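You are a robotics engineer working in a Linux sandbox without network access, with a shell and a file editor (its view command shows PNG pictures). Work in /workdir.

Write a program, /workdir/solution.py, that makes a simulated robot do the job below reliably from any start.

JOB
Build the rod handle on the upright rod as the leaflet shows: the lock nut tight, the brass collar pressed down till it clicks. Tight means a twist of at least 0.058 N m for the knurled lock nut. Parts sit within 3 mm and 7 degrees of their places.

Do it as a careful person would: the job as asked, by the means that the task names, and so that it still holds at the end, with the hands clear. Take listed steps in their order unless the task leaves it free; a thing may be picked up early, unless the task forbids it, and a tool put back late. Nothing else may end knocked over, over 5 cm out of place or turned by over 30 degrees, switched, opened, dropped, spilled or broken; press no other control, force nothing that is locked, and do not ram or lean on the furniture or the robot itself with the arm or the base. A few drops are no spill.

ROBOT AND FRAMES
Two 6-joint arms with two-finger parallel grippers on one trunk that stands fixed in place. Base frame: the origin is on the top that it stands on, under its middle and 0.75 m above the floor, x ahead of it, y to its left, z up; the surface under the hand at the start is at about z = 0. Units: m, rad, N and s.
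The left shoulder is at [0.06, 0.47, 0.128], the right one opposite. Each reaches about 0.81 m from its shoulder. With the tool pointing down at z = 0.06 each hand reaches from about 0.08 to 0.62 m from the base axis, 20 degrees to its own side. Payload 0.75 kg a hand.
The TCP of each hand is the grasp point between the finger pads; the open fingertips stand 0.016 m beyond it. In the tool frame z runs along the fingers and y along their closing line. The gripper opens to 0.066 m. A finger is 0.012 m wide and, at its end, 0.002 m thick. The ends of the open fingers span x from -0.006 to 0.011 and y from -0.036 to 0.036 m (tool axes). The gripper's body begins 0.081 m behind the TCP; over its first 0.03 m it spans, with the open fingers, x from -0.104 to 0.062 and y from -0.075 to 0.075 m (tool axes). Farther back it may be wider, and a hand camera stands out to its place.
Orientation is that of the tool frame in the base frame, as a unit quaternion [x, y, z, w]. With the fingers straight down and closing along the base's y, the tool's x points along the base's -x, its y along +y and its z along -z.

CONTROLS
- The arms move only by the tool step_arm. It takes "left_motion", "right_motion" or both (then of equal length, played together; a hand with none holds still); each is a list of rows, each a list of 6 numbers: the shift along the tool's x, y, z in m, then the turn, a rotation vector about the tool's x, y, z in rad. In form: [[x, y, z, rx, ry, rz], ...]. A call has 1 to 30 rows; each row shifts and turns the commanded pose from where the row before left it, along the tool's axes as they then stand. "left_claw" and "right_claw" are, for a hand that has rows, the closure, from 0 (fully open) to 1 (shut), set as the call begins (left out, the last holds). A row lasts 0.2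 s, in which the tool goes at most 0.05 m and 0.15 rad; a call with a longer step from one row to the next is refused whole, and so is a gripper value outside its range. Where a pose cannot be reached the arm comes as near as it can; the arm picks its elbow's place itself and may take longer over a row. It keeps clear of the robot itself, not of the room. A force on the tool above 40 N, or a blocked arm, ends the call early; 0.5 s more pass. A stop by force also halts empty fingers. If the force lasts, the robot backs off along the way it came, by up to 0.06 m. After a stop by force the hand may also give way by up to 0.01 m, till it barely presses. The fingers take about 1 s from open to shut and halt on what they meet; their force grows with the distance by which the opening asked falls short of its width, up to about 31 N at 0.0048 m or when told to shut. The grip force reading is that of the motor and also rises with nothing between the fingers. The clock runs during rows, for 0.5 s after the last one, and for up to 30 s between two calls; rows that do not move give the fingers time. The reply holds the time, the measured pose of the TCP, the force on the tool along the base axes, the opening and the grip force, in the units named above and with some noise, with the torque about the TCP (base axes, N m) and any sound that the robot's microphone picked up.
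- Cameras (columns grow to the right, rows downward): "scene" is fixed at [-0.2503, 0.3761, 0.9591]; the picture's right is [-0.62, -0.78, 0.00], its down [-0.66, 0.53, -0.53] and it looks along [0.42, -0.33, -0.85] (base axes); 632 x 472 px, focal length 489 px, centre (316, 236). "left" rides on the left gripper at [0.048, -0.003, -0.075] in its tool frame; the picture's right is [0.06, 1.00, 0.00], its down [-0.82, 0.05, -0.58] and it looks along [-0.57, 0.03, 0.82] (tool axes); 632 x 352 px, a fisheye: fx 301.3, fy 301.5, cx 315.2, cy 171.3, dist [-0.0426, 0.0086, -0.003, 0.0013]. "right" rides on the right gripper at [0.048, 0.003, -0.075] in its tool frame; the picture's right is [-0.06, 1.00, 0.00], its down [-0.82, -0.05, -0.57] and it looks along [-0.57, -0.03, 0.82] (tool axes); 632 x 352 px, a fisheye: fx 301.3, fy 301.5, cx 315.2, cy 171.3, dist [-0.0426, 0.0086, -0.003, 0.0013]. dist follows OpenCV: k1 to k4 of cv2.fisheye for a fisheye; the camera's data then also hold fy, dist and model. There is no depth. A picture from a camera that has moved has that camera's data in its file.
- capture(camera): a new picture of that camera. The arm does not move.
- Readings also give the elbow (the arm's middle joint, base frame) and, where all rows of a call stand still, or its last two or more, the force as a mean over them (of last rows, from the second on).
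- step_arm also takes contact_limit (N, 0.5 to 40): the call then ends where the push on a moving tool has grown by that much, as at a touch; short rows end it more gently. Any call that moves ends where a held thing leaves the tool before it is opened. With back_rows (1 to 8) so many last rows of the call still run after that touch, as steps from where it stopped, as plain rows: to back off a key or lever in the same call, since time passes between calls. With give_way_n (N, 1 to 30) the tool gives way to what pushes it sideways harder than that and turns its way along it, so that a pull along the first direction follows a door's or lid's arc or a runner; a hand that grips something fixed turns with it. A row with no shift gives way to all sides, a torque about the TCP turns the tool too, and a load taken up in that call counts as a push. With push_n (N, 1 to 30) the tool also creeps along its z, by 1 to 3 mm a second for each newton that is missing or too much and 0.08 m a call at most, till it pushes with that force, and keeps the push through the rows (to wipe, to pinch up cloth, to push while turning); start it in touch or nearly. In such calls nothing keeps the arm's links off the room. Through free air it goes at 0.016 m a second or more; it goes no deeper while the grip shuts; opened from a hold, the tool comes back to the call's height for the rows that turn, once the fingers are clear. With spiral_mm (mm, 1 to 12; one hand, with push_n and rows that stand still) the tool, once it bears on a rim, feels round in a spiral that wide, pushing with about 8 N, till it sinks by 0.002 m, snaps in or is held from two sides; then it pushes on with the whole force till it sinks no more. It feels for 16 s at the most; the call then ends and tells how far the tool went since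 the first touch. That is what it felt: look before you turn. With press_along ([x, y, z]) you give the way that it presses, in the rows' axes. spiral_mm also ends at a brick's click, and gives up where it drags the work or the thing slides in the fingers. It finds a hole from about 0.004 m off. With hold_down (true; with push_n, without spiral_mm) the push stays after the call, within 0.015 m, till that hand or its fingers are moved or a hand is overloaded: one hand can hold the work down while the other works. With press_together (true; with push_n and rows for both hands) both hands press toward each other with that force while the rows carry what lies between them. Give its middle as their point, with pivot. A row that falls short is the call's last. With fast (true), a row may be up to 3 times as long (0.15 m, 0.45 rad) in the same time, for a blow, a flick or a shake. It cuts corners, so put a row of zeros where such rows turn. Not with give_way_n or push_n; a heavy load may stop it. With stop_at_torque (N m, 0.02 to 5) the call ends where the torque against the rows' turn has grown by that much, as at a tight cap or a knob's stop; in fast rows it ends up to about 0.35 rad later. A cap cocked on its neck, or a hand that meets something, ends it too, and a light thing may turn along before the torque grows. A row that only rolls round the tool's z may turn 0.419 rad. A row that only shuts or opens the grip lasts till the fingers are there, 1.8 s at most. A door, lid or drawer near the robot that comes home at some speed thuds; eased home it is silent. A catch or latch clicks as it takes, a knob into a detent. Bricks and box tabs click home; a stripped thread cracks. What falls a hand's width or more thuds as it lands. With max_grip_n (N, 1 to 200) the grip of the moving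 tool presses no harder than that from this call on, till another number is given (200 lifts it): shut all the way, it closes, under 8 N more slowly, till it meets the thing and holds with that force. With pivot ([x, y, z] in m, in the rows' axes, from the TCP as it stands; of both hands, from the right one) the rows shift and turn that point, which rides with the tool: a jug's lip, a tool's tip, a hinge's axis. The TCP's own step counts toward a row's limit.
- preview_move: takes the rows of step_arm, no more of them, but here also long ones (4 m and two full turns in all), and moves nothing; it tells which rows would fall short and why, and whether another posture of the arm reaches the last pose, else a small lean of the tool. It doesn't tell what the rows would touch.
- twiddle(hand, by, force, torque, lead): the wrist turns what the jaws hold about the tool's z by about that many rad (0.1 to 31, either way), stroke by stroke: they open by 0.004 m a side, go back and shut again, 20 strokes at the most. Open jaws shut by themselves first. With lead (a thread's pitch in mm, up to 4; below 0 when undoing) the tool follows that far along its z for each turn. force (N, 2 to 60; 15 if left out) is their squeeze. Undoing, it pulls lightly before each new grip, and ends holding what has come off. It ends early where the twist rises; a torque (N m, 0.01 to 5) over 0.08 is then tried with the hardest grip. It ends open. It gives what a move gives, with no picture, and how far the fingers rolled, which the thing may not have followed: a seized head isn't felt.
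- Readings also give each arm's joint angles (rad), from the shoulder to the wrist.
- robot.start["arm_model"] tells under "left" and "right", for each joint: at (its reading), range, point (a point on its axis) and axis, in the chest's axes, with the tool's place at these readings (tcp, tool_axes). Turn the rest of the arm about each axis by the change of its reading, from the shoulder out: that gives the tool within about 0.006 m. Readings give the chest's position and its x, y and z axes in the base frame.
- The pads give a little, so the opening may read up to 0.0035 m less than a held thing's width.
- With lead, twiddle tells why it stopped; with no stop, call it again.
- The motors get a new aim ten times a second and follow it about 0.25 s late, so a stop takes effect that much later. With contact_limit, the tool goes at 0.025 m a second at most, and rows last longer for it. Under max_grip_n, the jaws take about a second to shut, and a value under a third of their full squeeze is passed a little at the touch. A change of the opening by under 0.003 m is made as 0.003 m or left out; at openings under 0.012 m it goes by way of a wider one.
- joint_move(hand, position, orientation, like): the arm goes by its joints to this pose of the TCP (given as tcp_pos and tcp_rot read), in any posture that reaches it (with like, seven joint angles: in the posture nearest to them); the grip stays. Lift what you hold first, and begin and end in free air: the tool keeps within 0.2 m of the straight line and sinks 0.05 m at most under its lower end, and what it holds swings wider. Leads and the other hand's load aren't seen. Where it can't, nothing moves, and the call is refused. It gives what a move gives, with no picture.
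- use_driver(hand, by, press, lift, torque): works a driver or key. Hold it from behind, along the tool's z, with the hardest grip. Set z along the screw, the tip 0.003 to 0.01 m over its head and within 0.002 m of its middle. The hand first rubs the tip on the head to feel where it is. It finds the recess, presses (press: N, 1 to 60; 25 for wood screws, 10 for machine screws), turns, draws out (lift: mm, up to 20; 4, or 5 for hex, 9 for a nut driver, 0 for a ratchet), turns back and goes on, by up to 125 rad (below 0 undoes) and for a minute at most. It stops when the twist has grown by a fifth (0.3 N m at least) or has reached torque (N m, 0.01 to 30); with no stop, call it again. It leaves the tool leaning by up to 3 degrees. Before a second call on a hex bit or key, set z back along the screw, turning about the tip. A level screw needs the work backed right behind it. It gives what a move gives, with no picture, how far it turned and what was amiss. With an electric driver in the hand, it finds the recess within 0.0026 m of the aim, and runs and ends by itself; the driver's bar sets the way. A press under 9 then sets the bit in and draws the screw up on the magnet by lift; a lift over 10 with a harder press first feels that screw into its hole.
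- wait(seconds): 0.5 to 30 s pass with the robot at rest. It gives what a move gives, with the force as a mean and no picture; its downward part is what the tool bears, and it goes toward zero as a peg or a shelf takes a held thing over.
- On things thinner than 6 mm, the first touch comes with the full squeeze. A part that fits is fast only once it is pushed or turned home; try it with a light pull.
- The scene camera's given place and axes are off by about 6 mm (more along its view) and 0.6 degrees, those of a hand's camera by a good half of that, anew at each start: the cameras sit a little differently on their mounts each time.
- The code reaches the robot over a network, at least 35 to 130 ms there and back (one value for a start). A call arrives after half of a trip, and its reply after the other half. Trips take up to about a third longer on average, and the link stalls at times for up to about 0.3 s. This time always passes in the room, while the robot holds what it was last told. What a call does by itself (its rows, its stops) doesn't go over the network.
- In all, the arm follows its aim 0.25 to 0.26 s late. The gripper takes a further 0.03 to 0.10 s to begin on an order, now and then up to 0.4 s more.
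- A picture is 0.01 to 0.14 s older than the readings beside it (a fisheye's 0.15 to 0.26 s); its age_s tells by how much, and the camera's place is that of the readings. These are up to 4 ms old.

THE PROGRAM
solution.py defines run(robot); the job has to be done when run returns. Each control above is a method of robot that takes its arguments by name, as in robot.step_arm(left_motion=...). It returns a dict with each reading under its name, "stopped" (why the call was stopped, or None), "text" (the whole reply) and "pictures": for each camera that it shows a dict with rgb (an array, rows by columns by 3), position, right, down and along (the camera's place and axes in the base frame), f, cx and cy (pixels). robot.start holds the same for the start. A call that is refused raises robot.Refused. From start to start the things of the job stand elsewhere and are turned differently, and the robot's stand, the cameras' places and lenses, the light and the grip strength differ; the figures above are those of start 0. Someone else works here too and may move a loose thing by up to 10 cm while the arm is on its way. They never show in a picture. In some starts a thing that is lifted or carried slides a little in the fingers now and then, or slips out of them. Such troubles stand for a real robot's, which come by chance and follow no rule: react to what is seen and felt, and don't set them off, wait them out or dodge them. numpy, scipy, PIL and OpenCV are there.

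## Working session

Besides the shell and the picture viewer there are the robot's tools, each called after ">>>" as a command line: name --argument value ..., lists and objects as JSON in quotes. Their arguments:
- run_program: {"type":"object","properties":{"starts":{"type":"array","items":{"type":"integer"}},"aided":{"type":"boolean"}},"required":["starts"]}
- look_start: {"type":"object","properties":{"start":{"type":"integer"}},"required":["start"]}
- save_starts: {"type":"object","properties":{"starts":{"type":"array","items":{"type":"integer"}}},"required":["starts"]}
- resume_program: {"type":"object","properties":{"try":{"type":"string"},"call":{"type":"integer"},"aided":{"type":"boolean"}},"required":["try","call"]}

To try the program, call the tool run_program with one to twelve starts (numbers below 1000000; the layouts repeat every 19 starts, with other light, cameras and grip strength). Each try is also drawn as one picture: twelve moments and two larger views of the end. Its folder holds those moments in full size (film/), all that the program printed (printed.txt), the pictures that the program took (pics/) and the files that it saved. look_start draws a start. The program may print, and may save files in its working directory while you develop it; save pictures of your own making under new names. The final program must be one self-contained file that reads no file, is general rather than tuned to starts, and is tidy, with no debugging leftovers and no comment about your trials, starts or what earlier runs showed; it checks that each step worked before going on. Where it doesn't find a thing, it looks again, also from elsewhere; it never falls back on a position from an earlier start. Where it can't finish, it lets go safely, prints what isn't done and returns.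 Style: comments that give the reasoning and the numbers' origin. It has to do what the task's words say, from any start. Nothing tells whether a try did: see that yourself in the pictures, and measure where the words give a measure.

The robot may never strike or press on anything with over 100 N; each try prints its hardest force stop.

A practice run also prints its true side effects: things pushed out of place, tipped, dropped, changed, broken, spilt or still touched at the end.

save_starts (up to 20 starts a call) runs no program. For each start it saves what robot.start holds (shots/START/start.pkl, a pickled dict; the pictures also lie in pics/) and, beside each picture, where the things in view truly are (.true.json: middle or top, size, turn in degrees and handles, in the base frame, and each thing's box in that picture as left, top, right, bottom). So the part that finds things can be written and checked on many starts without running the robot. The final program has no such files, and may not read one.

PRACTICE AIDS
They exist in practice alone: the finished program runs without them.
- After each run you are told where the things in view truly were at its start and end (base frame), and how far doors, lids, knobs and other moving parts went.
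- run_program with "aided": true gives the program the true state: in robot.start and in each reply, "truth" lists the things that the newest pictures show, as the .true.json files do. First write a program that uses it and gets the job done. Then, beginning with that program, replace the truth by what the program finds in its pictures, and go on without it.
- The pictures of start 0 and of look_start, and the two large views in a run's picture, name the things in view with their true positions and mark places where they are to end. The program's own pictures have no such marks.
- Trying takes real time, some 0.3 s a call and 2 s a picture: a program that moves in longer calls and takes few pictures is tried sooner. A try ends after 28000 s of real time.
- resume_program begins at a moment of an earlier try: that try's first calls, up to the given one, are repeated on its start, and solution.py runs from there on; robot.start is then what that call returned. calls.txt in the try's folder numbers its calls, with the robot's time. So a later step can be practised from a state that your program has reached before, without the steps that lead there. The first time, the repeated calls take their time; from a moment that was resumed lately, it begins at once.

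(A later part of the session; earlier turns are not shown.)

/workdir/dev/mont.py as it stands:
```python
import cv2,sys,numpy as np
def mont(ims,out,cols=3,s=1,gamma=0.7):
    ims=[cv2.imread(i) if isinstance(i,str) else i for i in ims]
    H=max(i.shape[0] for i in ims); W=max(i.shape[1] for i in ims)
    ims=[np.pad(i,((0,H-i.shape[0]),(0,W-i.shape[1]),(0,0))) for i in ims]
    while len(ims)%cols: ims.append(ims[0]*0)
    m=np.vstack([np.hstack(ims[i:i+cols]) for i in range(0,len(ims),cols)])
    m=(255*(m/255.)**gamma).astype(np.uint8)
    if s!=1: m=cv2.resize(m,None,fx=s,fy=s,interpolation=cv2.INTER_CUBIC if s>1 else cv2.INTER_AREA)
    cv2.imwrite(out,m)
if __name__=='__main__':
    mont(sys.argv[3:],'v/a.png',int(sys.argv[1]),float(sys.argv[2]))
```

View /workdir/runs/032_start93/pics/000_scene.png

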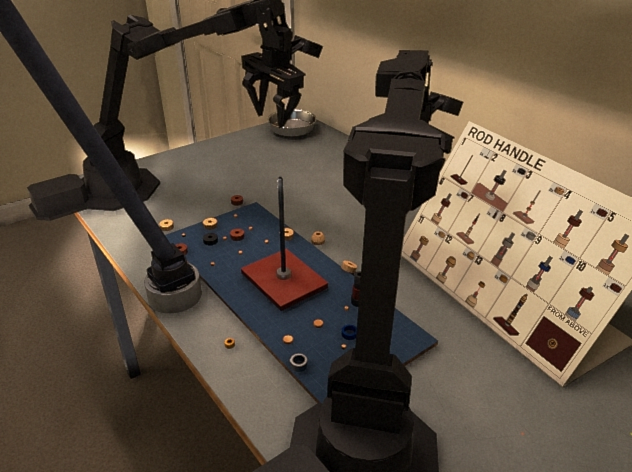

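View /workdir/runs/032_start93/pics/007_left.png

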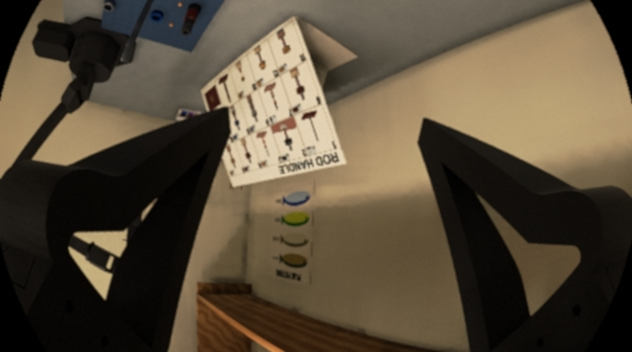

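```bash
cd /workdir; cat src/30_find.py; cat dev/lib.py; ls shots | tr '\n' ' '
```

```text
# ---------------------------------------------------------------------------------------------
# Finding the parts
# ---------------------------------------------------------------------------------------------

def outline_matches(part, view, reach):
    """The part's edge points in free view, their normals, and the nearest edges' pixels and
    strengths."""
    frame = frame_on(part.axis)
    points, tangents = turned_edges(part.shape.profile, part.shape.bore,
                                    (view.pose[0] - part.centre) @ frame,
                                    3 / view.scale_at(part.centre))
    points = part.centre + points @ frame.T
    pixels, normals = view.across(points, tangents @ frame.T)

    def strength(line, half):
        """Only what changes across the model's edge counts, not what changes along it."""
        along = half[..., ::-1] * [1, -1]
        change = [norm(sample(view.image, line + d) - sample(view.image, line - d))
                  for d in (half, along)]
        brightness = sample(view.image, line).mean((1, 2))[:, None] + 25
        return np.maximum(change[0] - 0.7 * change[1], 0) / brightness

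    found, strengths = view.nearest_edges(pixels, normals, reach, strength)
    seen = view.sees(pixels)
    return points[seen], normals[seen], found[seen], strengths[seen]


PART_EDGE = 0.05  # relative change per pixel; the grain stays below this


def fit_part(guess, views, reaches, spread=(0.004, 0.004, 0.004, 0.2)):
    """Moves a part till its outline lies on the pictures' edges. `spread` tells how far the
    guess may be off along x, y and z and in its turn. The score is the outline's share found."""
    part, spread = guess, np.repeat(spread, [1, 1, 1, 3])
    for reach in reaches if views else ():
        matches = [outline_matches(part, view, reach) for view in views]
        normals, found, strengths = (np.concatenate([m[i] for m in matches]) for i in (1, 2, 3))
        good = strengths > PART_EDGE
        if good.sum() < 8:
            return Part(guess.kind, guess.centre, guess.axis)

        def pixels_of(step):
            turn = rotation(step[3:])
            return np.vstack([view.project((m[0] - part.centre) @ turn.T + part.centre + step[:3])
                              for view, m in zip(views, matches)])[good]

        so_far = np.r_[part.centre - guess.centre, np.cross(guess.axis, part.axis)]
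        step = fit_step(pixels_of, found[good], normals[good], reach / 4,
                        lambda s: 3 * (so_far + s) / spread)[0]
        miss = ((pixels_of(step) - found[good]) * normals[good]).sum(1)
        part = Part(part.kind, part.centre + step[:3], rotation(step[3:]) @ part.axis,
                    np.exp(-(miss / 0.9) ** 2).sum() / len(good))
    return part


def find_leaflet(views):
    """The middle of the leaflet's foot and the way that it leans back, or None. Its white sheet
    is found first by its lower edge, then by its side edges."""
    def brighter(inside, outside):
        total = count = 0
        for view in views:
            a, b, grey = view.project(inside), view.project(outside), view.log().mean(2)
            seen = view.sees(a) & view.sees(b)
            total += (np.clip(sample(grey, a) - sample(grey, b), -0.25, 0.25) * seen).sum(1)
            count += seen.sum(1)
        return total / (count + 20)

    turn, x, y = (a.ravel() for a in np.meshgrid(np.radians(np.arange(-24, 24.1, 0.75)),
                                                 np.arange(0.13, 0.36, 0.0015), (-0.22, 0.22)))
    back, along = np.moveaxis(about(2, turn)[:, None, :, :2], -1, 0)
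    line = np.c_[x, y, 0 * x][:, None] + along * np.c_[np.linspace(-0.12, 0.12, 17)]
    fit = brighter(line + 0.002 * back, line - 0.002 * back) * ~over(line, BOARD, 0.008).any(1)
    i = fit.argmax()
    if fit[i] < 0.1:  # the sheet's edge scores about 0.2
        return None
    back, along = back[i, 0], along[i, 0]
    feet = line[i, 8] + along * np.c_[np.arange(-0.2, 0.2, 0.001)]
    rise = (UP + back * np.tan(LEAFLET_LEAN)) * np.c_[np.linspace(0.005, 0.12, 32)]
    outward = along * np.c_[[1, -1] * 16]
    sides = feet[:, None] + rise + outward * LEAFLET_WIDTH / 2
    foot = feet[brighter(sides - 0.003 * outward, sides + 0.003 * outward).argmax()]
    return foot - 0.004 * back, back  # its card stands out that much before the edge seen


# Colours as logarithms against the grey table: brightness, red over green, green over blue.
# Each has its mean and its spread over many lights and angles; the metal ones glint.
COLOURS = {'rubber': ((-0.95, 0.01, -0.06), (0.25, 0.04, 0.04)),
           'pale': ((0.05, 0.12, 0.26), (0.35, 0.13, 0.11)),
           'dark': ((-0.60, 0.57, 0.22), (0.30, 0.08, 0.08)),
           'seat': ((-1.15, 0.10, -0.06), (0.35, 0.12, 0.07)),
           'hood': ((-0.15, -0.06, -0.10), (0.50, 0.06, 0.07)),
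           'nut': ((-0.50, -0.58, -0.44), (0.55, 0.19, 0.22)),
           'cone': ((0.05, 0.12, 0.26), (0.35, 0.13, 0.11)),
           'collar': ((-0.25, 0.10, 0.34), (0.40, 0.13, 0.22))}
BOARD_TO_TABLE = np.array([0.81, 0.57, 0.27])  # the same in red, green and blue


def mark_things(view, room):
    """Gives the view `colour` (as above) and `thing`: 1 where a pixel differs from the bare
    table, board or stand, -1 where it does not, and 0 where that cannot be told."""
    pixels = np.indices(view.free.shape)[::-1].transpose(1, 2, 0)
    table, board, stand = (view.on_plane(pixels, z) for z in (0, BOARD[2], STAND[2]))
    free = view.free.copy()
    for peg in PEGS:
        free[view.silhouette(peg.rims())] = 0
    for z in np.arange(STAND[2], min(ROD_TOP, view.pose[0][2] - 0.04), 0.02):
        radius = 0.017 if z < room.top else ROD_RADIUS + 0.001
        if (UP * z - view.pose[0]) @ view.pose[1][:, 2] > 0:
            rim = circle(UP * z, radius)
            free[view.silhouette(np.r_[rim, rim + UP * 0.02])] = 0
    past_stand = ~over(stand, STAND, 0.002) & ~over(board, STAND, 0.002)
    sight = np.linspace(table[2::4, 2::4], view.pose[0], 14)
    on_table = cv2.resize(room.to_furniture(sight).min(0), free.shape[::-1]) > 0.004
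    on_table &= (table[..., 0] > -0.225) & (norm(table) < 0.6)  # it ends 0.235 m behind the rod
    grounds = [past_stand & on_table & ~over(board, BOARD) & ~over(table, BOARD, 0.001),
               past_stand & over(board, BOARD), over(stand, STAND)]
    grounds = [cv2.erode(ground * free, np.ones((5, 5))) > 0 for ground in grounds]
    log = view.log()
    excess, known = np.zeros_like(log), np.zeros_like(free)
    for ground in grounds:
        if ground.sum() > 300:
            excess[ground], known[ground] = log[ground] - np.median(log[ground], 0), 1

    def size(d):
        """Shadows change the brightness far more than the hue."""
        return np.hypot(d.mean(2) / 0.33, norm(d - d.mean(2, keepdims=True)) / 0.13)

    odd = size(excess)
    for _ in range(3):  # takes soft shadows out: they are smooth over about 12 mm
        weight = (known * np.exp(-odd ** 2))[..., None]
        smooth = cv2.GaussianBlur(np.dstack([excess * weight, weight]), (0, 0),
                                  0.012 * view.focal[0] / view.pose[0][2])
        odd = size(excess - smooth[..., :3] / (smooth[..., 3:] + 1e-4))
    # A blurred edge lies where the difference has about half its size.
    thing = odd > np.maximum(1.2, 0.45 * cv2.dilate(odd, np.ones((5, 5))))
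    # The steel hood on the table, or cork in the sun, may stand out by its edges alone.
    sharp = log - cv2.GaussianBlur(log, (0, 0), 3)
    edges = np.min([np.hypot(*[norm(g) for g in np.gradient(image, axis=(0, 1))])
                    for image in (log, sharp)], axis=0) > PART_EDGE
    outlines = ndimage.binary_closing((thing | edges) & known, iterations=2)
    closed = ndimage.binary_fill_holes(outlines)
    thing |= ndimage.binary_dilation(ndimage.binary_erosion(closed, iterations=6), iterations=4)
    view.thing = (np.where(thing, 1, -1) * known).astype(np.float32)
    white = np.median(np.r_[log[grounds[0]], log[grounds[1]] + BOARD_TO_TABLE], 0)
    view.colour = np.float16((log - white) @ [[1 / 3, 1, 0], [1 / 3, -1, 1], [1 / 3, 0, -1]])


def resting_axes(kind, place):
    """The ways in which a part may rest there: on an end, leaning on a plate's edge, or lying."""
    axes = [UP]
    for plate in (BOARD, STAND):
        beyond = abs(place[:2]) - plate[:2]
        if abs(beyond.max()) < 0.02:
            outward = np.eye(3)[beyond.argmax()] * np.sign(place)
            axes += [UP * np.cos(tilt) + outward * np.sin(tilt) for tilt in (0.4, 0.65)]
    turns = np.arange(0, np.pi, np.pi / (12 if kind == 'seat' else 6))
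    axes += list(about(2, turns)[..., 0])
    return axes if SHAPES[kind].reversible else axes + [-axis for axis in axes]


def best_cover(kind, axis, place, views):
    """Shifts a resting part about the place till it covers the most pixels of things."""
    rims = Part(kind, 0 * UP, axis).rims()
    span = np.linspace(-1, 1, 13) * (0.03 if kind == 'seat' else 0.012)
    centres = place * [1, 1, 0] + np.stack(np.meshgrid(span, span, 0), -1).reshape(-1, 3)
    centres[:, 2] = (ground_height(centres[:, None] + rims) - rims[:, 2]).max(1)
    cover = 0
    for view in views:
        middle = centres[len(centres) // 2]
        inside = np.argwhere(view.silhouette(middle + rims))[:, ::-1] - view.project(middle)
        if len(inside):
            some = inside[np.linspace(0, len(inside) - 1, 250).astype(int)]
            cover += sample(view.thing, view.project(centres)[:, None] + some).mean(1) * len(inside)
    return Part(kind, centres[np.argmax(cover)], axis, np.max(cover))


def likeness(part, views):
    """How well a fitted part explains the pictures: by its outline on edges, by things inside
    and bare ground round it, and by its colour. True parts get over 1.3, shadows under 1."""
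    inside, rim, colours = [], [], []
    for view in views:
        mask = view.silhouette(part.rims())
        wider = view.silhouette(part.rims(), int(0.004 * view.scale_at(part.centre)) + 1)
        inside.append(view.thing[mask])
        rim.append(view.thing[wider & ~mask])
        near_end = part.axis * np.sign((view.pose[0] - part.centre) @ part.axis)
        mouth = circle(part.centre + near_end * part.shape.height / 2, part.shape.bore, part.axis)
        colours.append(view.colour[mask & ~view.silhouette(mouth) & (view.thing != 0)])
    inside, rim, colours = (np.concatenate(a) for a in (inside, rim, colours))
    if len(colours) < 40:
        return -1.0
    overlap = (inside > 0).sum() / ((inside != 0).sum() + (rim > 0).sum() + (inside == 0).sum() / 5)
    mean, spread = COLOURS[part.kind]
    strange = norm((np.median(colours, 0) - mean) / spread)
    upright = abs(part.axis[2]) if part.shape.reversible else part.axis[2]
    unusual = upright < (-0.5 if part.kind == 'seat' else 0.5)
    return part.score + overlap - 0.15 * max(strange - 1.5, 0) - 0.12 * unusual


def recognise(place, views, kinds):
    """The part that best explains the thing seen at the place, with its likeness as score."""
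    ring = circle(place, 0.02)
    worth = [view.sees(view.project(ring)).mean() ** 2 * view.scale_at(place) for view in views]
    views = [views[i] for i in np.argsort(worth)[::-1][:4] if worth[i] > 0.4 * max(worth)]
    guesses = []
    for kind in kinds:
        covers = [best_cover(kind, axis, place, views) for axis in resting_axes(kind, place)]
        guesses += covers[:1] + sorted(covers[1:], key=lambda p: -p.score)[:3]
    most = max(guess.score for guess in guesses)
    best = Part(guesses[0].kind, place, UP, -1.0)
    for guess in guesses:
        guess.score, share = 0.0, guess.score / max(most, 1)
        if share > 0.4 and likeness(guess, views) > 0.25:
            # Most parts stand level, so a tilt has to fit clearly better to be believed.
            for tilt, bonus in ((0.2, 0), (1e-4, 0.05))[:1 + int(abs(guess.axis[2]))]:
                part = fit_part(guess, views, (6, 4, 3, 2, 2), (0.004, 0.004, 0.002, tilt))
                part.score = likeness(part, views) + bonus
                best = max(best, part, key=lambda p: p.score)
    return best


def find_parts(views, kinds, middle, half_sizes):
    """The parts within a rectangle, in views whose things are marked."""
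    x, y = (middle[i] + np.arange(-half_sizes[i], half_sizes[i], 0.002) for i in (0, 1))
    places = np.stack(np.meshgrid(x, y, 0.0), -1)[:, :, 0]
    places[..., 2] = ground_height(places) + 0.008
    pixels = [np.float32(view.project(places)) for view in views]
    tried, parts = np.zeros(places.shape[:2], bool), []
    while True:
        votes = np.array([sample(view.thing, p) for view, p in zip(views, pixels)])
        share = (ndimage.gaussian_filter(np.maximum(votes, 0).sum(0), 3)
                 / (ndimage.gaussian_filter(abs(votes).sum(0), 3) + 0.25)) * ~tried
        if share.max() < 0.4:  # the collar, the smallest part, reaches about 0.6
            return parts
        place = places[np.unravel_index(share.argmax(), share.shape)]
        tried |= norm(places - place) < 0.012
        part = recognise(place, views, kinds)
        if part.score > 1.1:
            parts.append(part)
            for view in views:
                view.thing[view.silhouette(part.rims(), 2)] = 0
import pickle,sys,glob,os,json
exec(''.join(open(f).read() for f in sorted(glob.glob('/workdir/src/[1-5]*.py'))))
np.set_printoptions(suppress=True, linewidth=200, precision=4)
sys.path.insert(0,'/workdir/dev')
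from mont import mont
class Fake:
    def __init__(s,start): s.start=start
def load(run):
    f=open(glob.glob(f'/workdir/runs/{run}*')[0]+'/log.pkl','rb'); L=[]
    try:
        while True:
            e=pickle.load(f); L+=e if isinstance(e,list) else [e]
    except (EOFError,pickle.UnpicklingError): return L
def start(n): return pickle.load(open(f'/workdir/shots/{n}/start.pkl','rb'))
NAMES={s.name:k for k,s in SHAPES.items()}
Y0={12:0.05,5:-0.05,14:-0.05,4:-.1,10:-.1,13:-.1,16:-.1,17:-.1}
def mkview(e):
    v=View(e['picture'],e['pose']); v.free=np.unpackbits(e['free'])[:v.free.size].reshape(v.free.shape); v.e=e; v.n=e['n']; return v
def true_parts(truth,y0):
    out=[]
    for t in truth:
        if t['name'] in NAMES:
            c=np.array(t['centre'])-[0.183,y0,0]; tl=np.radians(t['tilt']); d=np.array([np.sign(c[0]),0,0]) if abs(c[0])-0.12>abs(c[1])-0.29 else np.array([0,np.sign(c[1]),0])
            p=Part(NAMES[t['name']],c,UP*np.cos(tl)+d*np.sin(tl)); p.t=t; out.append(p)
    return out
def crop(view,parts,centre,half,size=300,col=(0,255,0),gamma=1):
    c=view.project(centre[None])[0]; s=size/(2*half*view.scale_at(centre))
    M=np.array([[s,0,size/2-s*c[0]],[0,s,size/2-s*c[1]]])
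    im=cv2.warpAffine(np.asarray(view.e['picture']['rgb'])[...,::-1].astype(np.uint8),M,(size,size),flags=cv2.INTER_CUBIC)
    for p in parts:
        F=frame_on(p.axis); P,_=turned_edges(p.shape.profile,p.shape.bore,(view.pose[0]-p.centre)@F,2*half/size*9)
        for x in view.project(p.centre+P@F.T): cv2.circle(im,tuple(np.round((M@np.r_[x,1])*8).astype(int).tolist()),6,col,-1,cv2.LINE_AA,3)
    return im
RUNS15=[19,20,23,24,27,29,31,32,33,34,35,36]
def survey(n,run='015'):
    L=load(f'{run}_start{n}'); V=[mkview(e) for e in L if e['call']=='view']
    tr={}
    if run=='015':
        for v in V: locate_camera(v,0.003,FLANGE_TOP)
    for v in V:
        for t in v.e['truth'] or []: tr.setdefault((t['name'],round(t['centre'][0]/0.004),round(t['centre'][1]/0.004)),t)
    T=[]
    for t in tr.values():
        if not any(u['name']==t['name'] and norm(np.subtract(u['centre'],t['centre']))<0.008 for u in T): T.append(t)
    return V,T,Y0.get(n%19,0)
def true_leaflet(T,y0):
    t=[t for t in T if t['name']=='leaflet'][0]; a=np.radians(t['yaw']+90); b=np.array([np.cos(a),np.sin(a),0])
    return np.array(t['centre'])*[1,1,0]-[0.183,y0,0]-0.097*b,b
0 1 10 11 12 13 14 15 16 17 18 2 3 4 5 6 7 8 9 
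```

```bash
cd /workdir; cat src/60_job.py
```

```text
# ---------------------------------------------------------------------------------------------
# The job
# ---------------------------------------------------------------------------------------------

PARKED = np.array([0.0, -0.5, 1.75, 0.0, 1.88, 0.0])  # high, ahead of the arm's own shoulder
LOOKOUT = np.array([1.0, -0.3, 1.5, 0.0, 1.2, 0.0])   # as high, facing the middle of the table
OPEN_VIEW = np.radians(8)  # the fingers leave most free this far above the camera's axis
TIGHT = 0.058              # N m, from the task
ROOM_TO_GRIP = 0.014       # how much wider than a part the fingers open
# How far the hand may lean from a part's axis (degrees), how far the fingertips then reach past
# that axis, and the drawback. At 45 degrees the rod passes 9 mm before the camera and the hand's
# back clears the ground by 7 mm; 42 degrees halve the one to double the other.
LEANS = ((45, 0.002, 0), (42, 0.001, 1.8), (60, 0.004, 0.75), (75, 0.006, 1.5), (90, 0.007, 2.25),
         (100, 0.007, 2.75))
# What the left camera looks at (x, y) to cover its half of the bench, and the hand's heading.
SURVEY = ((0.03, 0.07, -3.1), (0.03, 0.19, -3.2), (0.03, 0.31, -3.3), (0.15, 0.19, -2.2),
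          (0.13, 0.05, -2.0), (0.02, 0.17, -2.0), (-0.11, 0.22, -2.2), (-0.10, 0.08, -2.2))
WIDE_SURVEY = ((0.28, 0.05, -1.5), (0.28, 0.25, -1.5), (0.2, 0.42, -2.0), (0.05, 0.42, -2.6),
               (-0.15, 0.3, -2.9), (-0.15, 0.15, -2.9), (0.0, 0.05, -1.6), (0.06, 0.0, -2.6))


def final_feet():
    """The height of each part's foot in the finished handle. The hood rests on the seat's
    shoulder and the nut on the hood; all else is stacked end to end."""
    feet, top = [], FLANGE_TOP
    for kind in ORDER:
        on_seat = {'hood': 0.038, 'nut': SHAPES['hood'].height}.get(kind)
        feet.append(feet[-1] + on_seat if on_seat else top)
        top = max(top, feet[-1] + SHAPES[kind].height)
    return feet


@dataclass
class Grasp:
    worth: float
    arm: Arm
    pose: tuple
    rise: np.ndarray  # the way up from it that keeps the part between the fingers
    width: float


class Job:
    def __init__(self, robot):
        self.robot = robot
        nowhere = (np.zeros(3), np.eye(3))
        self.arms = [Arm(robot, name, nowhere) for name in ('left', 'right')]
        self.room = Room(nowhere)
        self.out = set()  # the arms that are not parked
        self.tried = []  # the poses of the grasps tried on the part that is now under way
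        self.taken_from = None  # the hand's pose as it took that part

    # Getting about ----------------------------------------------------------------------------

    def go(self, arm, posture, opening=None):
        """Travels with one arm, the other one out of the way."""
        if posture is None:
            raise Trouble('a pose is out of reach')
        for other in self.out - {arm}:
            self.room.travel(other, PARKED)
        self.out = {arm}
        self.room.travel(arm, posture, **({} if opening is None else arm.claw(opening)))

    def viewpoint(self, arm, target, distance, heading, slant):
        """A free posture from which the camera sees the target, near to the view asked."""
        for farther in (0, 0.05, 0.1):
            for turn in (0, 0.3, -0.3, 0.6, -0.6, 1.0, -1.0, 1.5, -1.5):
                for more in (0, 0.25, -0.25):
                    ray = leaning(heading + turn, slant + more)[:, 2] * (distance + farther)
                    axes = leaning(heading + turn, slant + more + CAMERA_DIP - OPEN_VIEW)
                    q = arm.solve((target - ray - axes @ arm.camera_on_hand[0], axes))
                    if (q is not None and q[4] > 0.6 and abs(q[3]) < 2.2  # a steady wrist
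                            and self.room.clearance(arm, q[None], FULL_OPENING)[0] > 0.03):
                        return q
        return None

    def look_at(self, arm, target, distance, heading, slant=0.2):
        q = self.viewpoint(arm, np.array(target, float), distance, heading, slant)
        if q is None:
            return []
        self.go(arm, q, FULL_OPENING)
        return [arm.look(self.room.top)]

    # Finding things ---------------------------------------------------------------------------

    def begin(self):
        """Raises the arms out of the scene camera's view and finds the bench in its picture, or
        else in that of a hand's camera."""
        for arm in self.arms:
            arm.follow([arm.joints - [0, 0.3, 0.1, 0, 0, 0], PARKED], **arm.claw(FULL_OPENING))
        bench = find_bench(self.robot.capture(camera='scene')['pictures']['scene'])
        for arm in self.arms:
            if bench is None:
                arm.follow([LOOKOUT])
                bench = find_bench(arm.snap())
                arm.follow([PARKED])
        if bench is None:
            raise Trouble('the rod stand is not to be seen')
        self.room.base = self.arms[0].base = self.arms[1].base = inverse(bench)

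    def look_round(self):
        """Finds the leaflet and the parts. The same pictures calibrate both arms."""
        views = self.survey(SURVEY)
        self.room.base = (np.mean([arm.base[0] + arm.errors[12:15] for arm in self.arms], axis=0),
                          self.room.base[1])
        self.room.leaflet = find_leaflet(views) or self.room.leaflet
        self.take_stock(views)

    def survey(self, stations):
        views = []
        for arm in self.arms:
            views += self.look_at(arm, (0, 0, 0), 0.42, -arm.side * 1.9, 0.3)
            for x, y, heading in stations:
                views += self.look_at(arm, (x, arm.side * y, 0), 0.29, arm.side * heading)
        return views

    def take_stock(self, views, middle=(0.08, 0), half_sizes=(0.31, 0.52)):
        """Brings the list of loose parts up to date with the views. Returns those seen."""
        for view in views:
            mark_things(view, self.room)
        gone = [part for part in self.room.loose if sum(
            view.thing[view.silhouette(part.rims())].sum() for view in views) < -100]
        found = find_parts(views, sorted(set(ORDER)), middle, half_sizes)
        self.room.loose = found + [part for part in self.room.loose if part not in gone and all(
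            norm(part.centre - other.centre) > 0.016 for other in found)]
        return found

    def single_out(self, kind):
        """A loose part of this kind, just seen from close by. One that has been moved is sought
        round its last place, then all over the bench, and then beyond it."""
        surveys = [SURVEY, WIDE_SURVEY]
        for _ in range(8):
            known = [part for part in self.room.loose if part.kind == kind]
            if not known:
                if not surveys:
                    break
                self.take_stock(self.survey(surveys.pop(0)))
                continue
            grasp, part = max(((self.plan(part), part) for part in known),
                              key=lambda pair: pair[0].worth if pair[0] else -np.inf)
            arm = grasp.arm if grasp else self.arms[int(part.centre[1] < 0)]
            for distance, half_size in ((0.16 + part.shape.height / 2, 0.05), (0.3, 0.14)):
                views = [view for heading in (-1.7, -3.2) for view in
                         self.look_at(arm, part.centre, distance, arm.side * heading, 0.4)]
                found = self.take_stock(views, part.centre, (half_size, half_size))
                for seen in found:
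                    if seen.kind == kind and norm(seen.centre - part.centre) < 0.025:
                        return seen
            if part in self.room.loose:
                self.room.loose.remove(part)
        raise Trouble(f'no {SHAPES[kind].name} is to be seen')

    # Taking a part ----------------------------------------------------------------------------

    def plan(self, part):
        """The best grasp of a part, or None. The fingers close across its axis."""
        # The seat is taken by its barrel or its thread, a ring as low as can be.
        levels = (0.021, 0.045) if part.kind == 'seat' else (0.002, 0.0035, 0.005)
        ends = (1, -1) if part.shape.reversible else (1,)
        options = []
        for end, (lean, past, drawback), (rank, level), heading, arm in product(
                ends, LEANS, enumerate(levels), np.radians(np.arange(0, 360, 15)), self.arms):
            frame = frame_on(end * part.axis) @ about(2, heading)
            axes = frame @ leaning(0, np.radians(lean))
            level -= part.shape.height / 2
            pose = (part.centre + frame @ [past, 0, level] - axes @ FINGER_TIP_LOW, axes)
            q = arm.solve(pose) if axes[2, 2] < -0.6 else None
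            if q is not None:
                # Best is a level closing line, a posture far from the joints' limits and near
                # those in which the arm was calibrated, and a grasp unlike any that has failed.
                worth = (-1.5 * rank - drawback - 4 * abs(axes[2, 1])
                         - 15 * max(0.2 - np.minimum(q - JOINT_LOW, JOINT_HIGH - q).min(), 0)
                         - 0.7 * abs(q[2:] - [1.7, 0.4, 1.2, 1.6]).sum()
                         - 3 * sum(norm(pose[0] - place) < 0.02 and axes[:, 2] @ turn[:, 2] > 0.95
                                   for place, turn in self.tried))
                options.append(Grasp(worth, arm, pose, unit(UP - axes[2, 1] * axes[:, 1]),
                                     2 * np.interp(level, *part.shape.profile.T)))
        best = None
        for grasp in sorted(options, key=lambda grasp: -grasp.worth):
            if best and grasp.worth < best.worth:
                break
            arm, (position, axes) = grasp.arm, grasp.pose
            way = arm.line((position + grasp.rise * 0.06, axes), grasp.pose, 0.016)
            if way is None:
                continue
            fingers = finger_balls(*(grasp.width + np.linspace(0, ROOM_TO_GRIP, 3)))
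            ground, others = self.room.gaps(arm, way, fingers, spare=part)
            # Enough is 1.7 mm under the fingertips and 5 mm beside them, 7 mm under the hand and
            # 12 mm round it.
            gap = min(ground.min() / 0.0017, others.min() / 0.005,
                      self.room.body_gap(arm, way, ground_counts=12 / 7).min() / 0.012, 1)
            # A command leads the hand by up to 1 cm, so 25 mm of leeway are safe.
            grasp.worth -= 10 * (1 - gap) + 300 * max(0.025 - leeway(arm, way).min(), 0)
            if gap > 0.25 and (best is None or grasp.worth > best.worth):
                best = grasp
        return best

    def take(self, part):
        """Picks the part up, looking at it twice more on the way. Returns the arm."""
        grasp = self.plan(part)
        if grasp is None:
            raise Trouble(f'the {part.shape.name} lies where the fingers cannot get at it')
        arm, (position, axes) = grasp.arm, grasp.pose
        self.tried.append(grasp.pose)
        self.go(arm, arm.solve((position + grasp.rise * 0.045, axes)), grasp.width + ROOM_TO_GRIP)
        seen, tip = part, np.array(FINGER_TIP_LOW)
        for above, within in ((0.018, (0.0015, 0.0015, 0.003)), (0, (0.0012, 0.0012, 0.0008))):
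            seen = fit_part(seen, [arm.look(self.room.top)], (8, 5, 3, 2),
                            (0.002, 0.002, 0.0003, 0.003))
            if seen.score < 0.25:
                raise Trouble(f'the {part.shape.name} is no longer where it was')
            pose = (position + seen.centre - part.centre + grasp.rise * above, axes)
            arm.glide((pose[0] + grasp.rise * 0.001, axes), 0.006)
            missed_by = arm.settle(pose, tip, np.array(within))
        if missed_by > 0.005:
            raise Trouble(f'the fingers did not get round the {part.shape.name}')
        arm.grip(0)
        if abs(arm.opening - grasp.width + 0.0015) > 0.0035:  # the pads give up to 3.5 mm
            raise Trouble(f'the fingers did not close on the {part.shape.name}')
        self.room.loose = [other for other in self.room.loose if other is not part]
        self.taken_from = arm.hand()
        held = seen.moved(inverse(arm.hand()))
        # The flat pads centre the part and set its axis square to their closing line.
        arm.held = Part(part.kind, held.centre * [1, 0, 1], unit(held.axis * [1, 0, 1]))
        if part.shape.reversible and held.axis[0] < 0:
            arm.held.axis *= -1
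        if norm(part.centre[:2]) < 0.01:  # it is on the rod
            arm.shift(UP * (ROD_TOP + 0.03 - part.foot[2]), 0.01)
        else:
            lift(arm, grasp.rise * 0.045)
        self.measure(arm)
        return arm

    def measure(self, arm):
        """Looks how the part sits in the fingers now, for it may have slid. Returns how far its
        foot has moved."""
        if arm.opening < 0.012:
            raise Trouble(f'the {arm.held.shape.name} has slipped out')
        view = arm.look(self.room.top)
        known = arm.carried()
        best = fit_part(known, [view], (12, 8, 5, 3, 2, 2), (0.003, 0.003, 0.001, 0.005))
        turned = fit_part(best, [view], (4, 3, 2, 2))
        # Seen nearly along the axis, a rim is easily taken for the other one, 1.3 mm beside it.
        if (norm(turned.axis - best.axis) * best.shape.height > 0.0016
                and turned.score > best.score + 0.04):
            best = turned
        if best.score < 0.5:  # a good fit scores 0.6 to 0.9
            closing = arm.hand()[1][:, 1]
            for turn, shift in product((0, -0.3, 0.3, -0.6, 0.6), (0, -0.005, 0.005)):
                guess = Part(known.kind, known.centre + np.cross(closing, known.axis) * shift,
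                             rotation(closing * turn) @ known.axis)
                other = fit_part(guess, [view], (12, 8, 5, 3, 2, 2))
                best = other if other.score > best.score + 0.08 else best
        if best.score < 0.25:
            raise Trouble(f'the {known.shape.name} is not to be seen in the fingers')
        arm.held = best.moved(inverse(arm.hand()))
        return norm(best.foot - known.foot)

    # Threading --------------------------------------------------------------------------------

    @staticmethod
    def upright(arm, heading, foot):
        """The hand's pose in which the held part stands upright with its foot there."""
        lean = np.arctan2(arm.held.axis[0], -arm.held.axis[2])
        axes = leaning(heading, lean)
        axes = swing(axes @ arm.held.axis, UP) @ axes
        return foot - axes @ arm.held.foot, axes

    def rod_heading(self, arm):
        """A heading in which the hand can bring its part over the rod. Along the board the camera
        sees the most of it, and slightly toward the trunk the wrist is well bent."""
        for turn in (0, 0.25, -0.25, 0.5, -0.5, 0.8, -0.8, 1.2, -1.2):
            heading = -arm.side * (1.92 + turn)
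            way = arm.line(*(self.upright(arm, heading, UP * (ROD_TOP + z)) for z in (0.04, -0.05)),
                           0.01)
            if way is not None and self.room.body_gap(arm, way).min() > 0.004:
                return heading
        raise Trouble('the part cannot be brought over the rod as it is held')

    def slip_over(self, arm, heading, mouth, depth):
        """Lowers the held part over an end (a point) by the depth. It goes in short steps, each
        steered anew, since the arm drifts by millimetres on a longer one. Where the part
        catches, it is lifted, measured and tried again slightly to one side."""
        for aside in [0 * UP] * 2 + list(circle(0 * UP, 0.0008)[::6]):
            target = mouth + aside
            arm.glide(self.upright(arm, heading, target + UP * 0.006), 0.008)
            arm.settle(self.upright(arm, heading, target + UP * 0.003), arm.held.foot,
                       np.array([0.0007, 0.0007, 0.002]))
            free, lag = (arm.aim, arm.slack), 0.0
            foot = arm.carried().foot
            # The arm gives about 2 N a mm: 6 mm of lag is a clear but gentle touch.
            while foot[2] > mouth[2] - depth + 0.001 and lag < 0.006:
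                step = np.r_[np.clip(0.7 * (target - foot)[:2], -0.0008, 0.0008), -0.0025]
                arm.glide(self.upright(arm, heading, foot + step))
                wanted, foot = foot + step, arm.carried().foot
                lag = max(lag + foot[2] - wanted[2], 0)
            self.measure(arm)
            part = arm.carried()
            if (part.foot[2] < mouth[2] - depth + 0.003 and norm((part.foot - mouth)[:2]) < 0.003
                    and angle_between(part.axis, UP) < 0.2):
                return
            if lag > 0.003:
                arm.send([free[0]])
                arm.slack = free[1]
            arm.shift(UP * (mouth[2] + 0.008 - arm.carried().rims()[:, 2].min()), 0.004)
            self.measure(arm)
        raise Trouble(f'the {arm.held.shape.name} does not go on')

    def thread(self, arm, foot):
        """Puts the held part on the rod and leads it down to near its place."""
        kind, heading = arm.held.kind, self.rod_heading(arm)
        ahead = about(2, heading)[:, 0]
        # From just before the rod, one picture shows both the part and the rod's tip.
        self.go(arm, arm.solve(self.upright(arm, heading, UP * (ROD_TOP + 0.02) - ahead * 0.038)))
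        self.measure(arm)
        for _ in range(3):
            arm.glide(self.upright(arm, heading, UP * (ROD_TOP + 0.01) - ahead * 0.026))
            if self.measure(arm) < 0.001:
                break
        # The close-fitting collar would only cant in the fingers; let go, it slides on by itself.
        depth = {'seat': 0.025, 'collar': 0.006}.get(kind, 0.014)
        self.slip_over(arm, heading, UP * ROD_TOP, depth)
        if kind in ('hood', 'nut'):
            arm.glide(self.upright(arm, heading, UP * (self.room.top + 0.012)), 0.008)
            self.measure(arm)
            self.slip_over(arm, heading, UP * self.room.top, 0.008)
        elif kind != 'collar':
            # The arm drifts on a long way and rubber then binds, so it slides the last 7 cm alone.
            height = foot + (0.07 if kind == 'rubber' else 0.004)
            way = [arm.solve(self.upright(arm, heading, UP * z))
                   for z in np.arange(height, arm.carried().foot[2], 0.008)[::-1]]
            arm.follow(list(takewhile(
                lambda q: q is not None and self.room.body_gap(arm, q[None])[0] > 0.003, way)))

    def let_go(self, arm):
        """Opens the fingers and takes them away: back from round the rod, or else upward."""
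        arm.grip(max(arm.opening, 0.03 + ROOM_TO_GRIP), max_grip_n=200)
        arm.held = None
        position, axes = arm.hand()
        if norm(position[:2]) > 0.03:
            if self.room.clearance(arm, arm.joints[None], arm.opening)[0] < 0.015:
                lift(arm, UP * 0.04)
        elif axes[2, 2] < -0.95:  # the hand stands over the rod
            arm.shift(UP * 0.025, 0.008)
            arm.shift(axes[:, 0] * 0.045, 0.008)
        else:
            arm.shift(UP * 0.01 - unit(np.cross(UP, axes[:, 1])) * 0.045, 0.01)

    def find_on_rod(self, arm, kind, foot, threaded=True):
        """The part as it is seen from the side on the rod, in its place or above it, or None.
        A part that is there mostly scores over 0.5, chance edges up to 0.37. If it is known to
        be threaded, only its height is in question, and a fainter sight will do."""
        shape, top, views = SHAPES[kind], self.room.top, []
        # With its wide bore, the hood or the nut may also lie off centre on the seat's end.
        feet = np.r_[np.outer(np.arange(foot, ROD_TOP, 0.003), UP),
                     circle(UP * max(top, foot), 0.7 * (shape.bore - ROD_RADIUS))[::3]]
        middles = feet + UP * shape.height / 2
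        self.room.top = max(top, foot + shape.height + 0.005)
        try:
            for heading in (1.92, 1.2):  # a doubtful sight is checked from elsewhere
                views += self.look_at(arm, middles[0], 0.17, -arm.side * heading, 0.9)
                fits = [fit_part(Part(kind, middle, UP), views, (4, 3, 2),
                                 (0.002, 0.002, 0.003, 0.01)) for middle in middles]
                dbg('on rod', sorted({(round(float(p.score), 2), round((p.foot[2] - foot) * 1e3)) for p in fits})[:-9:-1])
                best = max(fits, key=lambda part: part.score)
                if best.score > 0.55:
                    break
        finally:
            self.room.top = top
        return best if best.score > (0.35 if threaded else 0.42) else None

    def put_on(self, kind, foot):
        """Puts one part in its place on the rod. One that stays too high is put on anew."""
        # Till they are driven home, the nut rests 4.5 mm and the collar 1.5 mm high.
        highest = foot + 0.003 + {'nut': 0.0045, 'collar': 0.0015}.get(kind, 0)
        part = None
        if self.taken_from:  # it left the fingers early, and may have slid down the rod by itself
            part = self.find_on_rod(self.nearer_first()[0], kind, foot, threaded=False)
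        if part is None or part.foot[2] > highest:
            arm = self.take(part or self.single_out(kind))
            self.thread(arm, foot)
            self.let_go(arm)
            part = self.find_on_rod(arm, kind, foot)
            if part is None or part.foot[2] > highest:
                raise Trouble(f'the {SHAPES[kind].name} is not in its place')
        self.room.top = max(self.room.top, foot + SHAPES[kind].height)
        self.tried, self.taken_from = [], None

    # The nut and the collar -------------------------------------------------------------------

    def nearer_first(self):
        return sorted(self.arms, key=lambda arm: norm(arm.base[0] + arm.base[1] @ arm.shoulder))

    def tighten(self, foot):
        """Screws the nut down. The seat would spin along, so the other hand holds it."""
        turner, holder = self.nearer_first()
        # The fingers point straight down, their tips 4 mm above the hood. Their pads lie mostly
        # to the camera's side of the wrist's axis, so the nut is taken a little to that side.
        pinch, tips = np.array([0.001, 0, 0.016]), UP * (foot + 0.004)
        axes = leaning(turner.side * np.radians(70), 0)  # the hand's long back faces away
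        above = tips - axes @ pinch + UP * 0.025
        self.go(turner, turner.solve((above + axes[:, 0] * 0.045, axes)), 0.05)
        turner.look(self.room.top)
        turner.glide((above, axes), 0.008)
        turner.glide((above - UP * 0.023, axes), 0.008)
        rolled_at_first = turner.joints[5]
        self.hold_seat(holder, foot - 0.03)
        for stroke in range(14):
            turner.roll(turner.side * (turner.joints[5] - 0.9) - 1.5, 0.4)
            turner.look(self.room.top)
            axes = swing(turner.hand()[1][:, 2], -UP) @ turner.hand()[1]
            pose, within = (tips - axes @ pinch, axes), np.array([0.0007, 0.0007, 0.0012])
            if all(turner.settle(pose, pinch, within) > 0.004 for _ in range(2)):
                raise Trouble('the fingers did not get round the nut')
            # Seven strokes seat the nut; if more are needed, the light grip is slipping.
            tight = self.turn_nut(turner, 10 + 3 * max(stroke - 7, 0))
            turner.grip(0.04)
            if tight:
                break
        turner.roll(turner.side * (turner.joints[5] - rolled_at_first), 0.4)
        self.withdraw()
        nut = self.find_on_rod(turner, 'nut', foot)
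        if not tight or nut is None or nut.foot[2] > foot + 0.0025:
            raise Trouble('the nut is not tight')

    def hold_seat(self, arm, height):
        axes = leaning(-arm.side * 1.92, np.radians(80))  # nearly level, under the other hand
        pose = (UP * height - axes @ [0.003, 0, 0.006], axes)
        posture = arm.solve((pose[0] - axes[:, 2] * 0.05, axes))
        if posture is None:
            raise Trouble('the seat is out of reach')
        self.out.add(arm)
        self.room.travel(arm, posture, **arm.claw(0.05))
        arm.look(self.room.top)
        arm.glide(pose, 0.008)
        arm.look(self.room.top)
        arm.settle(pose, UP * 0.006, np.array([0.0006, 0.0015, 0.0015]))
        arm.grip(0)
        if not 0.018 < arm.opening < 0.026:
            raise Trouble('the fingers did not close on the seat')
        arm.shift(-UP * 0.002)  # a slight push steadies the stand

    @staticmethod
    def turn_nut(arm, squeeze):
        """One stroke of the wrist. Tells whether the nut is tight. A 10 N grip slips at about
        0.15 N m, which is well over the twist asked and keeps the thread from harm."""
        arm.grip(0, max_grip_n=squeeze)
        if not 0.023 < arm.opening < 0.03:
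            raise Trouble('the fingers did not close on the nut')
        stopped = arm.roll(3.0, 0.2, stop_at_torque=0.07)
        dbg('stroke', arm.joints[5], stopped, arm.opening, arm.reply[arm.name + '_ft_torque'])
        if not stopped:
            return False
        twists = []
        for _ in range(4):
            arm.roll(0.04, 0.04)
            twists.append(arm.reply[arm.name + '_ft_torque'][2])
        dbg('twists', twists)
        return np.mean(twists) > TIGHT + 0.05  # the wrist's own friction reads as 0.04 at most

    def press_collar(self, foot):
        """Presses the collar down till it clicks, with a fingertip on each side of the rod."""
        arm = self.nearer_first()[0]
        collar = self.find_on_rod(arm, 'collar', foot)
        if collar is None:
            raise Trouble('the collar is not to be seen on the rod')
        tip, top = np.array(FINGER_TIP_LOW), UP * (collar.foot[2] + collar.shape.height)
        axes = leaning(-arm.side * 1.92, np.radians(45))
        self.go(arm, arm.solve((top + UP * 0.035 - axes @ tip, axes)), 2 * ROD_RADIUS + 0.0015)
        for above in (0.012, 0.003):
            arm.look(self.room.top)
            pose = (top + UP * above - axes @ tip, axes)
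            arm.glide((pose[0] + UP * 0.002, axes), 0.004)
            if arm.settle(pose, tip, np.array([0.0007, 0.0012, 0.002])) > 0.004:
                raise Trouble('the fingertips did not get beside the rod')
        # Lowering the soft arm's command would also drag the rod sideways and tip the stand, so
        # each joint is given just its share of an upright force. Push fits take 24 N at most.
        rest, arm.heard = arm.aim - arm.slack, ''
        for force in range(4, 32, 3):
            arm.send([rest + arm.leaning_on(top, -UP * force)] * 2)
            miss = compose(arm.hand(), (tip, axes))[0] - top
            dbg('press', force, miss * 1e3, arm.reply[arm.name + '_ft_force'], arm.opening, arm.heard)
            if 'snap' in arm.heard or miss[2] < -0.005 or norm(miss[:2]) > 0.004:
                break
        arm.send([rest])
        arm.slack = np.zeros(6)
        self.let_go(arm)
        if 'snap' not in arm.heard:
            raise Trouble('the collar did not click')

    # Troubles ---------------------------------------------------------------------------------

    def withdraw(self):
        """Ends whatever the hands are about. A part that is not on the rod yet is put back."""
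        for arm in self.nearer_first()[::-1]:
            if arm.held:
                arm.grip(0)  # the fingers shut if the part has slipped out
                foot = arm.carried().foot
                if arm.opening > 0.012 and (norm(foot[:2]) > 0.008 or foot[2] > ROD_TOP - TAPER):
                    self.put_back(arm)
            if arm in self.out:
                self.let_go(arm)

    def put_back(self, arm):
        position, axes = self.taken_from
        part = arm.held.moved(self.taken_from)
        sunk = (ground_height(part.rims()) - part.rims()[:, 2]).max()  # if it has slid
        position = position + UP * (0.001 + max(sunk, 0))
        self.go(arm, arm.solve((position + UP * 0.04, axes)))
        arm.glide((position, axes), 0.006)
        self.room.loose.append(part)

    def persist(self, step, *arguments):
        """Does a step, withdrawing and beginning it again after each trouble."""
        for tries_left in range(5, -1, -1):
            try:
                return step(*arguments)
            except TROUBLES as trouble:
                dbg('TROUBLE', traceback.format_exc())
                if not tries_left:
                    raise
                print(f'Trying again: {trouble}')
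                with suppress(*TROUBLES):
                    self.withdraw()

    def park(self):
        with suppress(*TROUBLES):
            self.withdraw()
        for arm in self.out:
            with suppress(*TROUBLES):
                self.room.travel(arm, PARKED)


def steps_of(job):
    steps = [('finding the rod', job.begin), ('finding the parts', job.look_round)]
    for kind, foot in zip(ORDER, final_feet()):
        steps.append((f'the {SHAPES[kind].name}', job.put_on, kind, foot))
        if kind == 'nut':
            steps.append(('tightening the nut', job.tighten, foot))
    return steps + [('pressing the collar home', job.press_collar, foot)]


def run(robot):
    job = Job(robot)
    steps = steps_of(job)
    try:
        while steps:
            job.persist(*steps[0][1:])
            steps.pop(0)
        print('The handle is built.')
    except TROUBLES as trouble:
        print(f'Giving up: {trouble}. Not done:', ', '.join(step[0] for step in steps))
    job.park()
```

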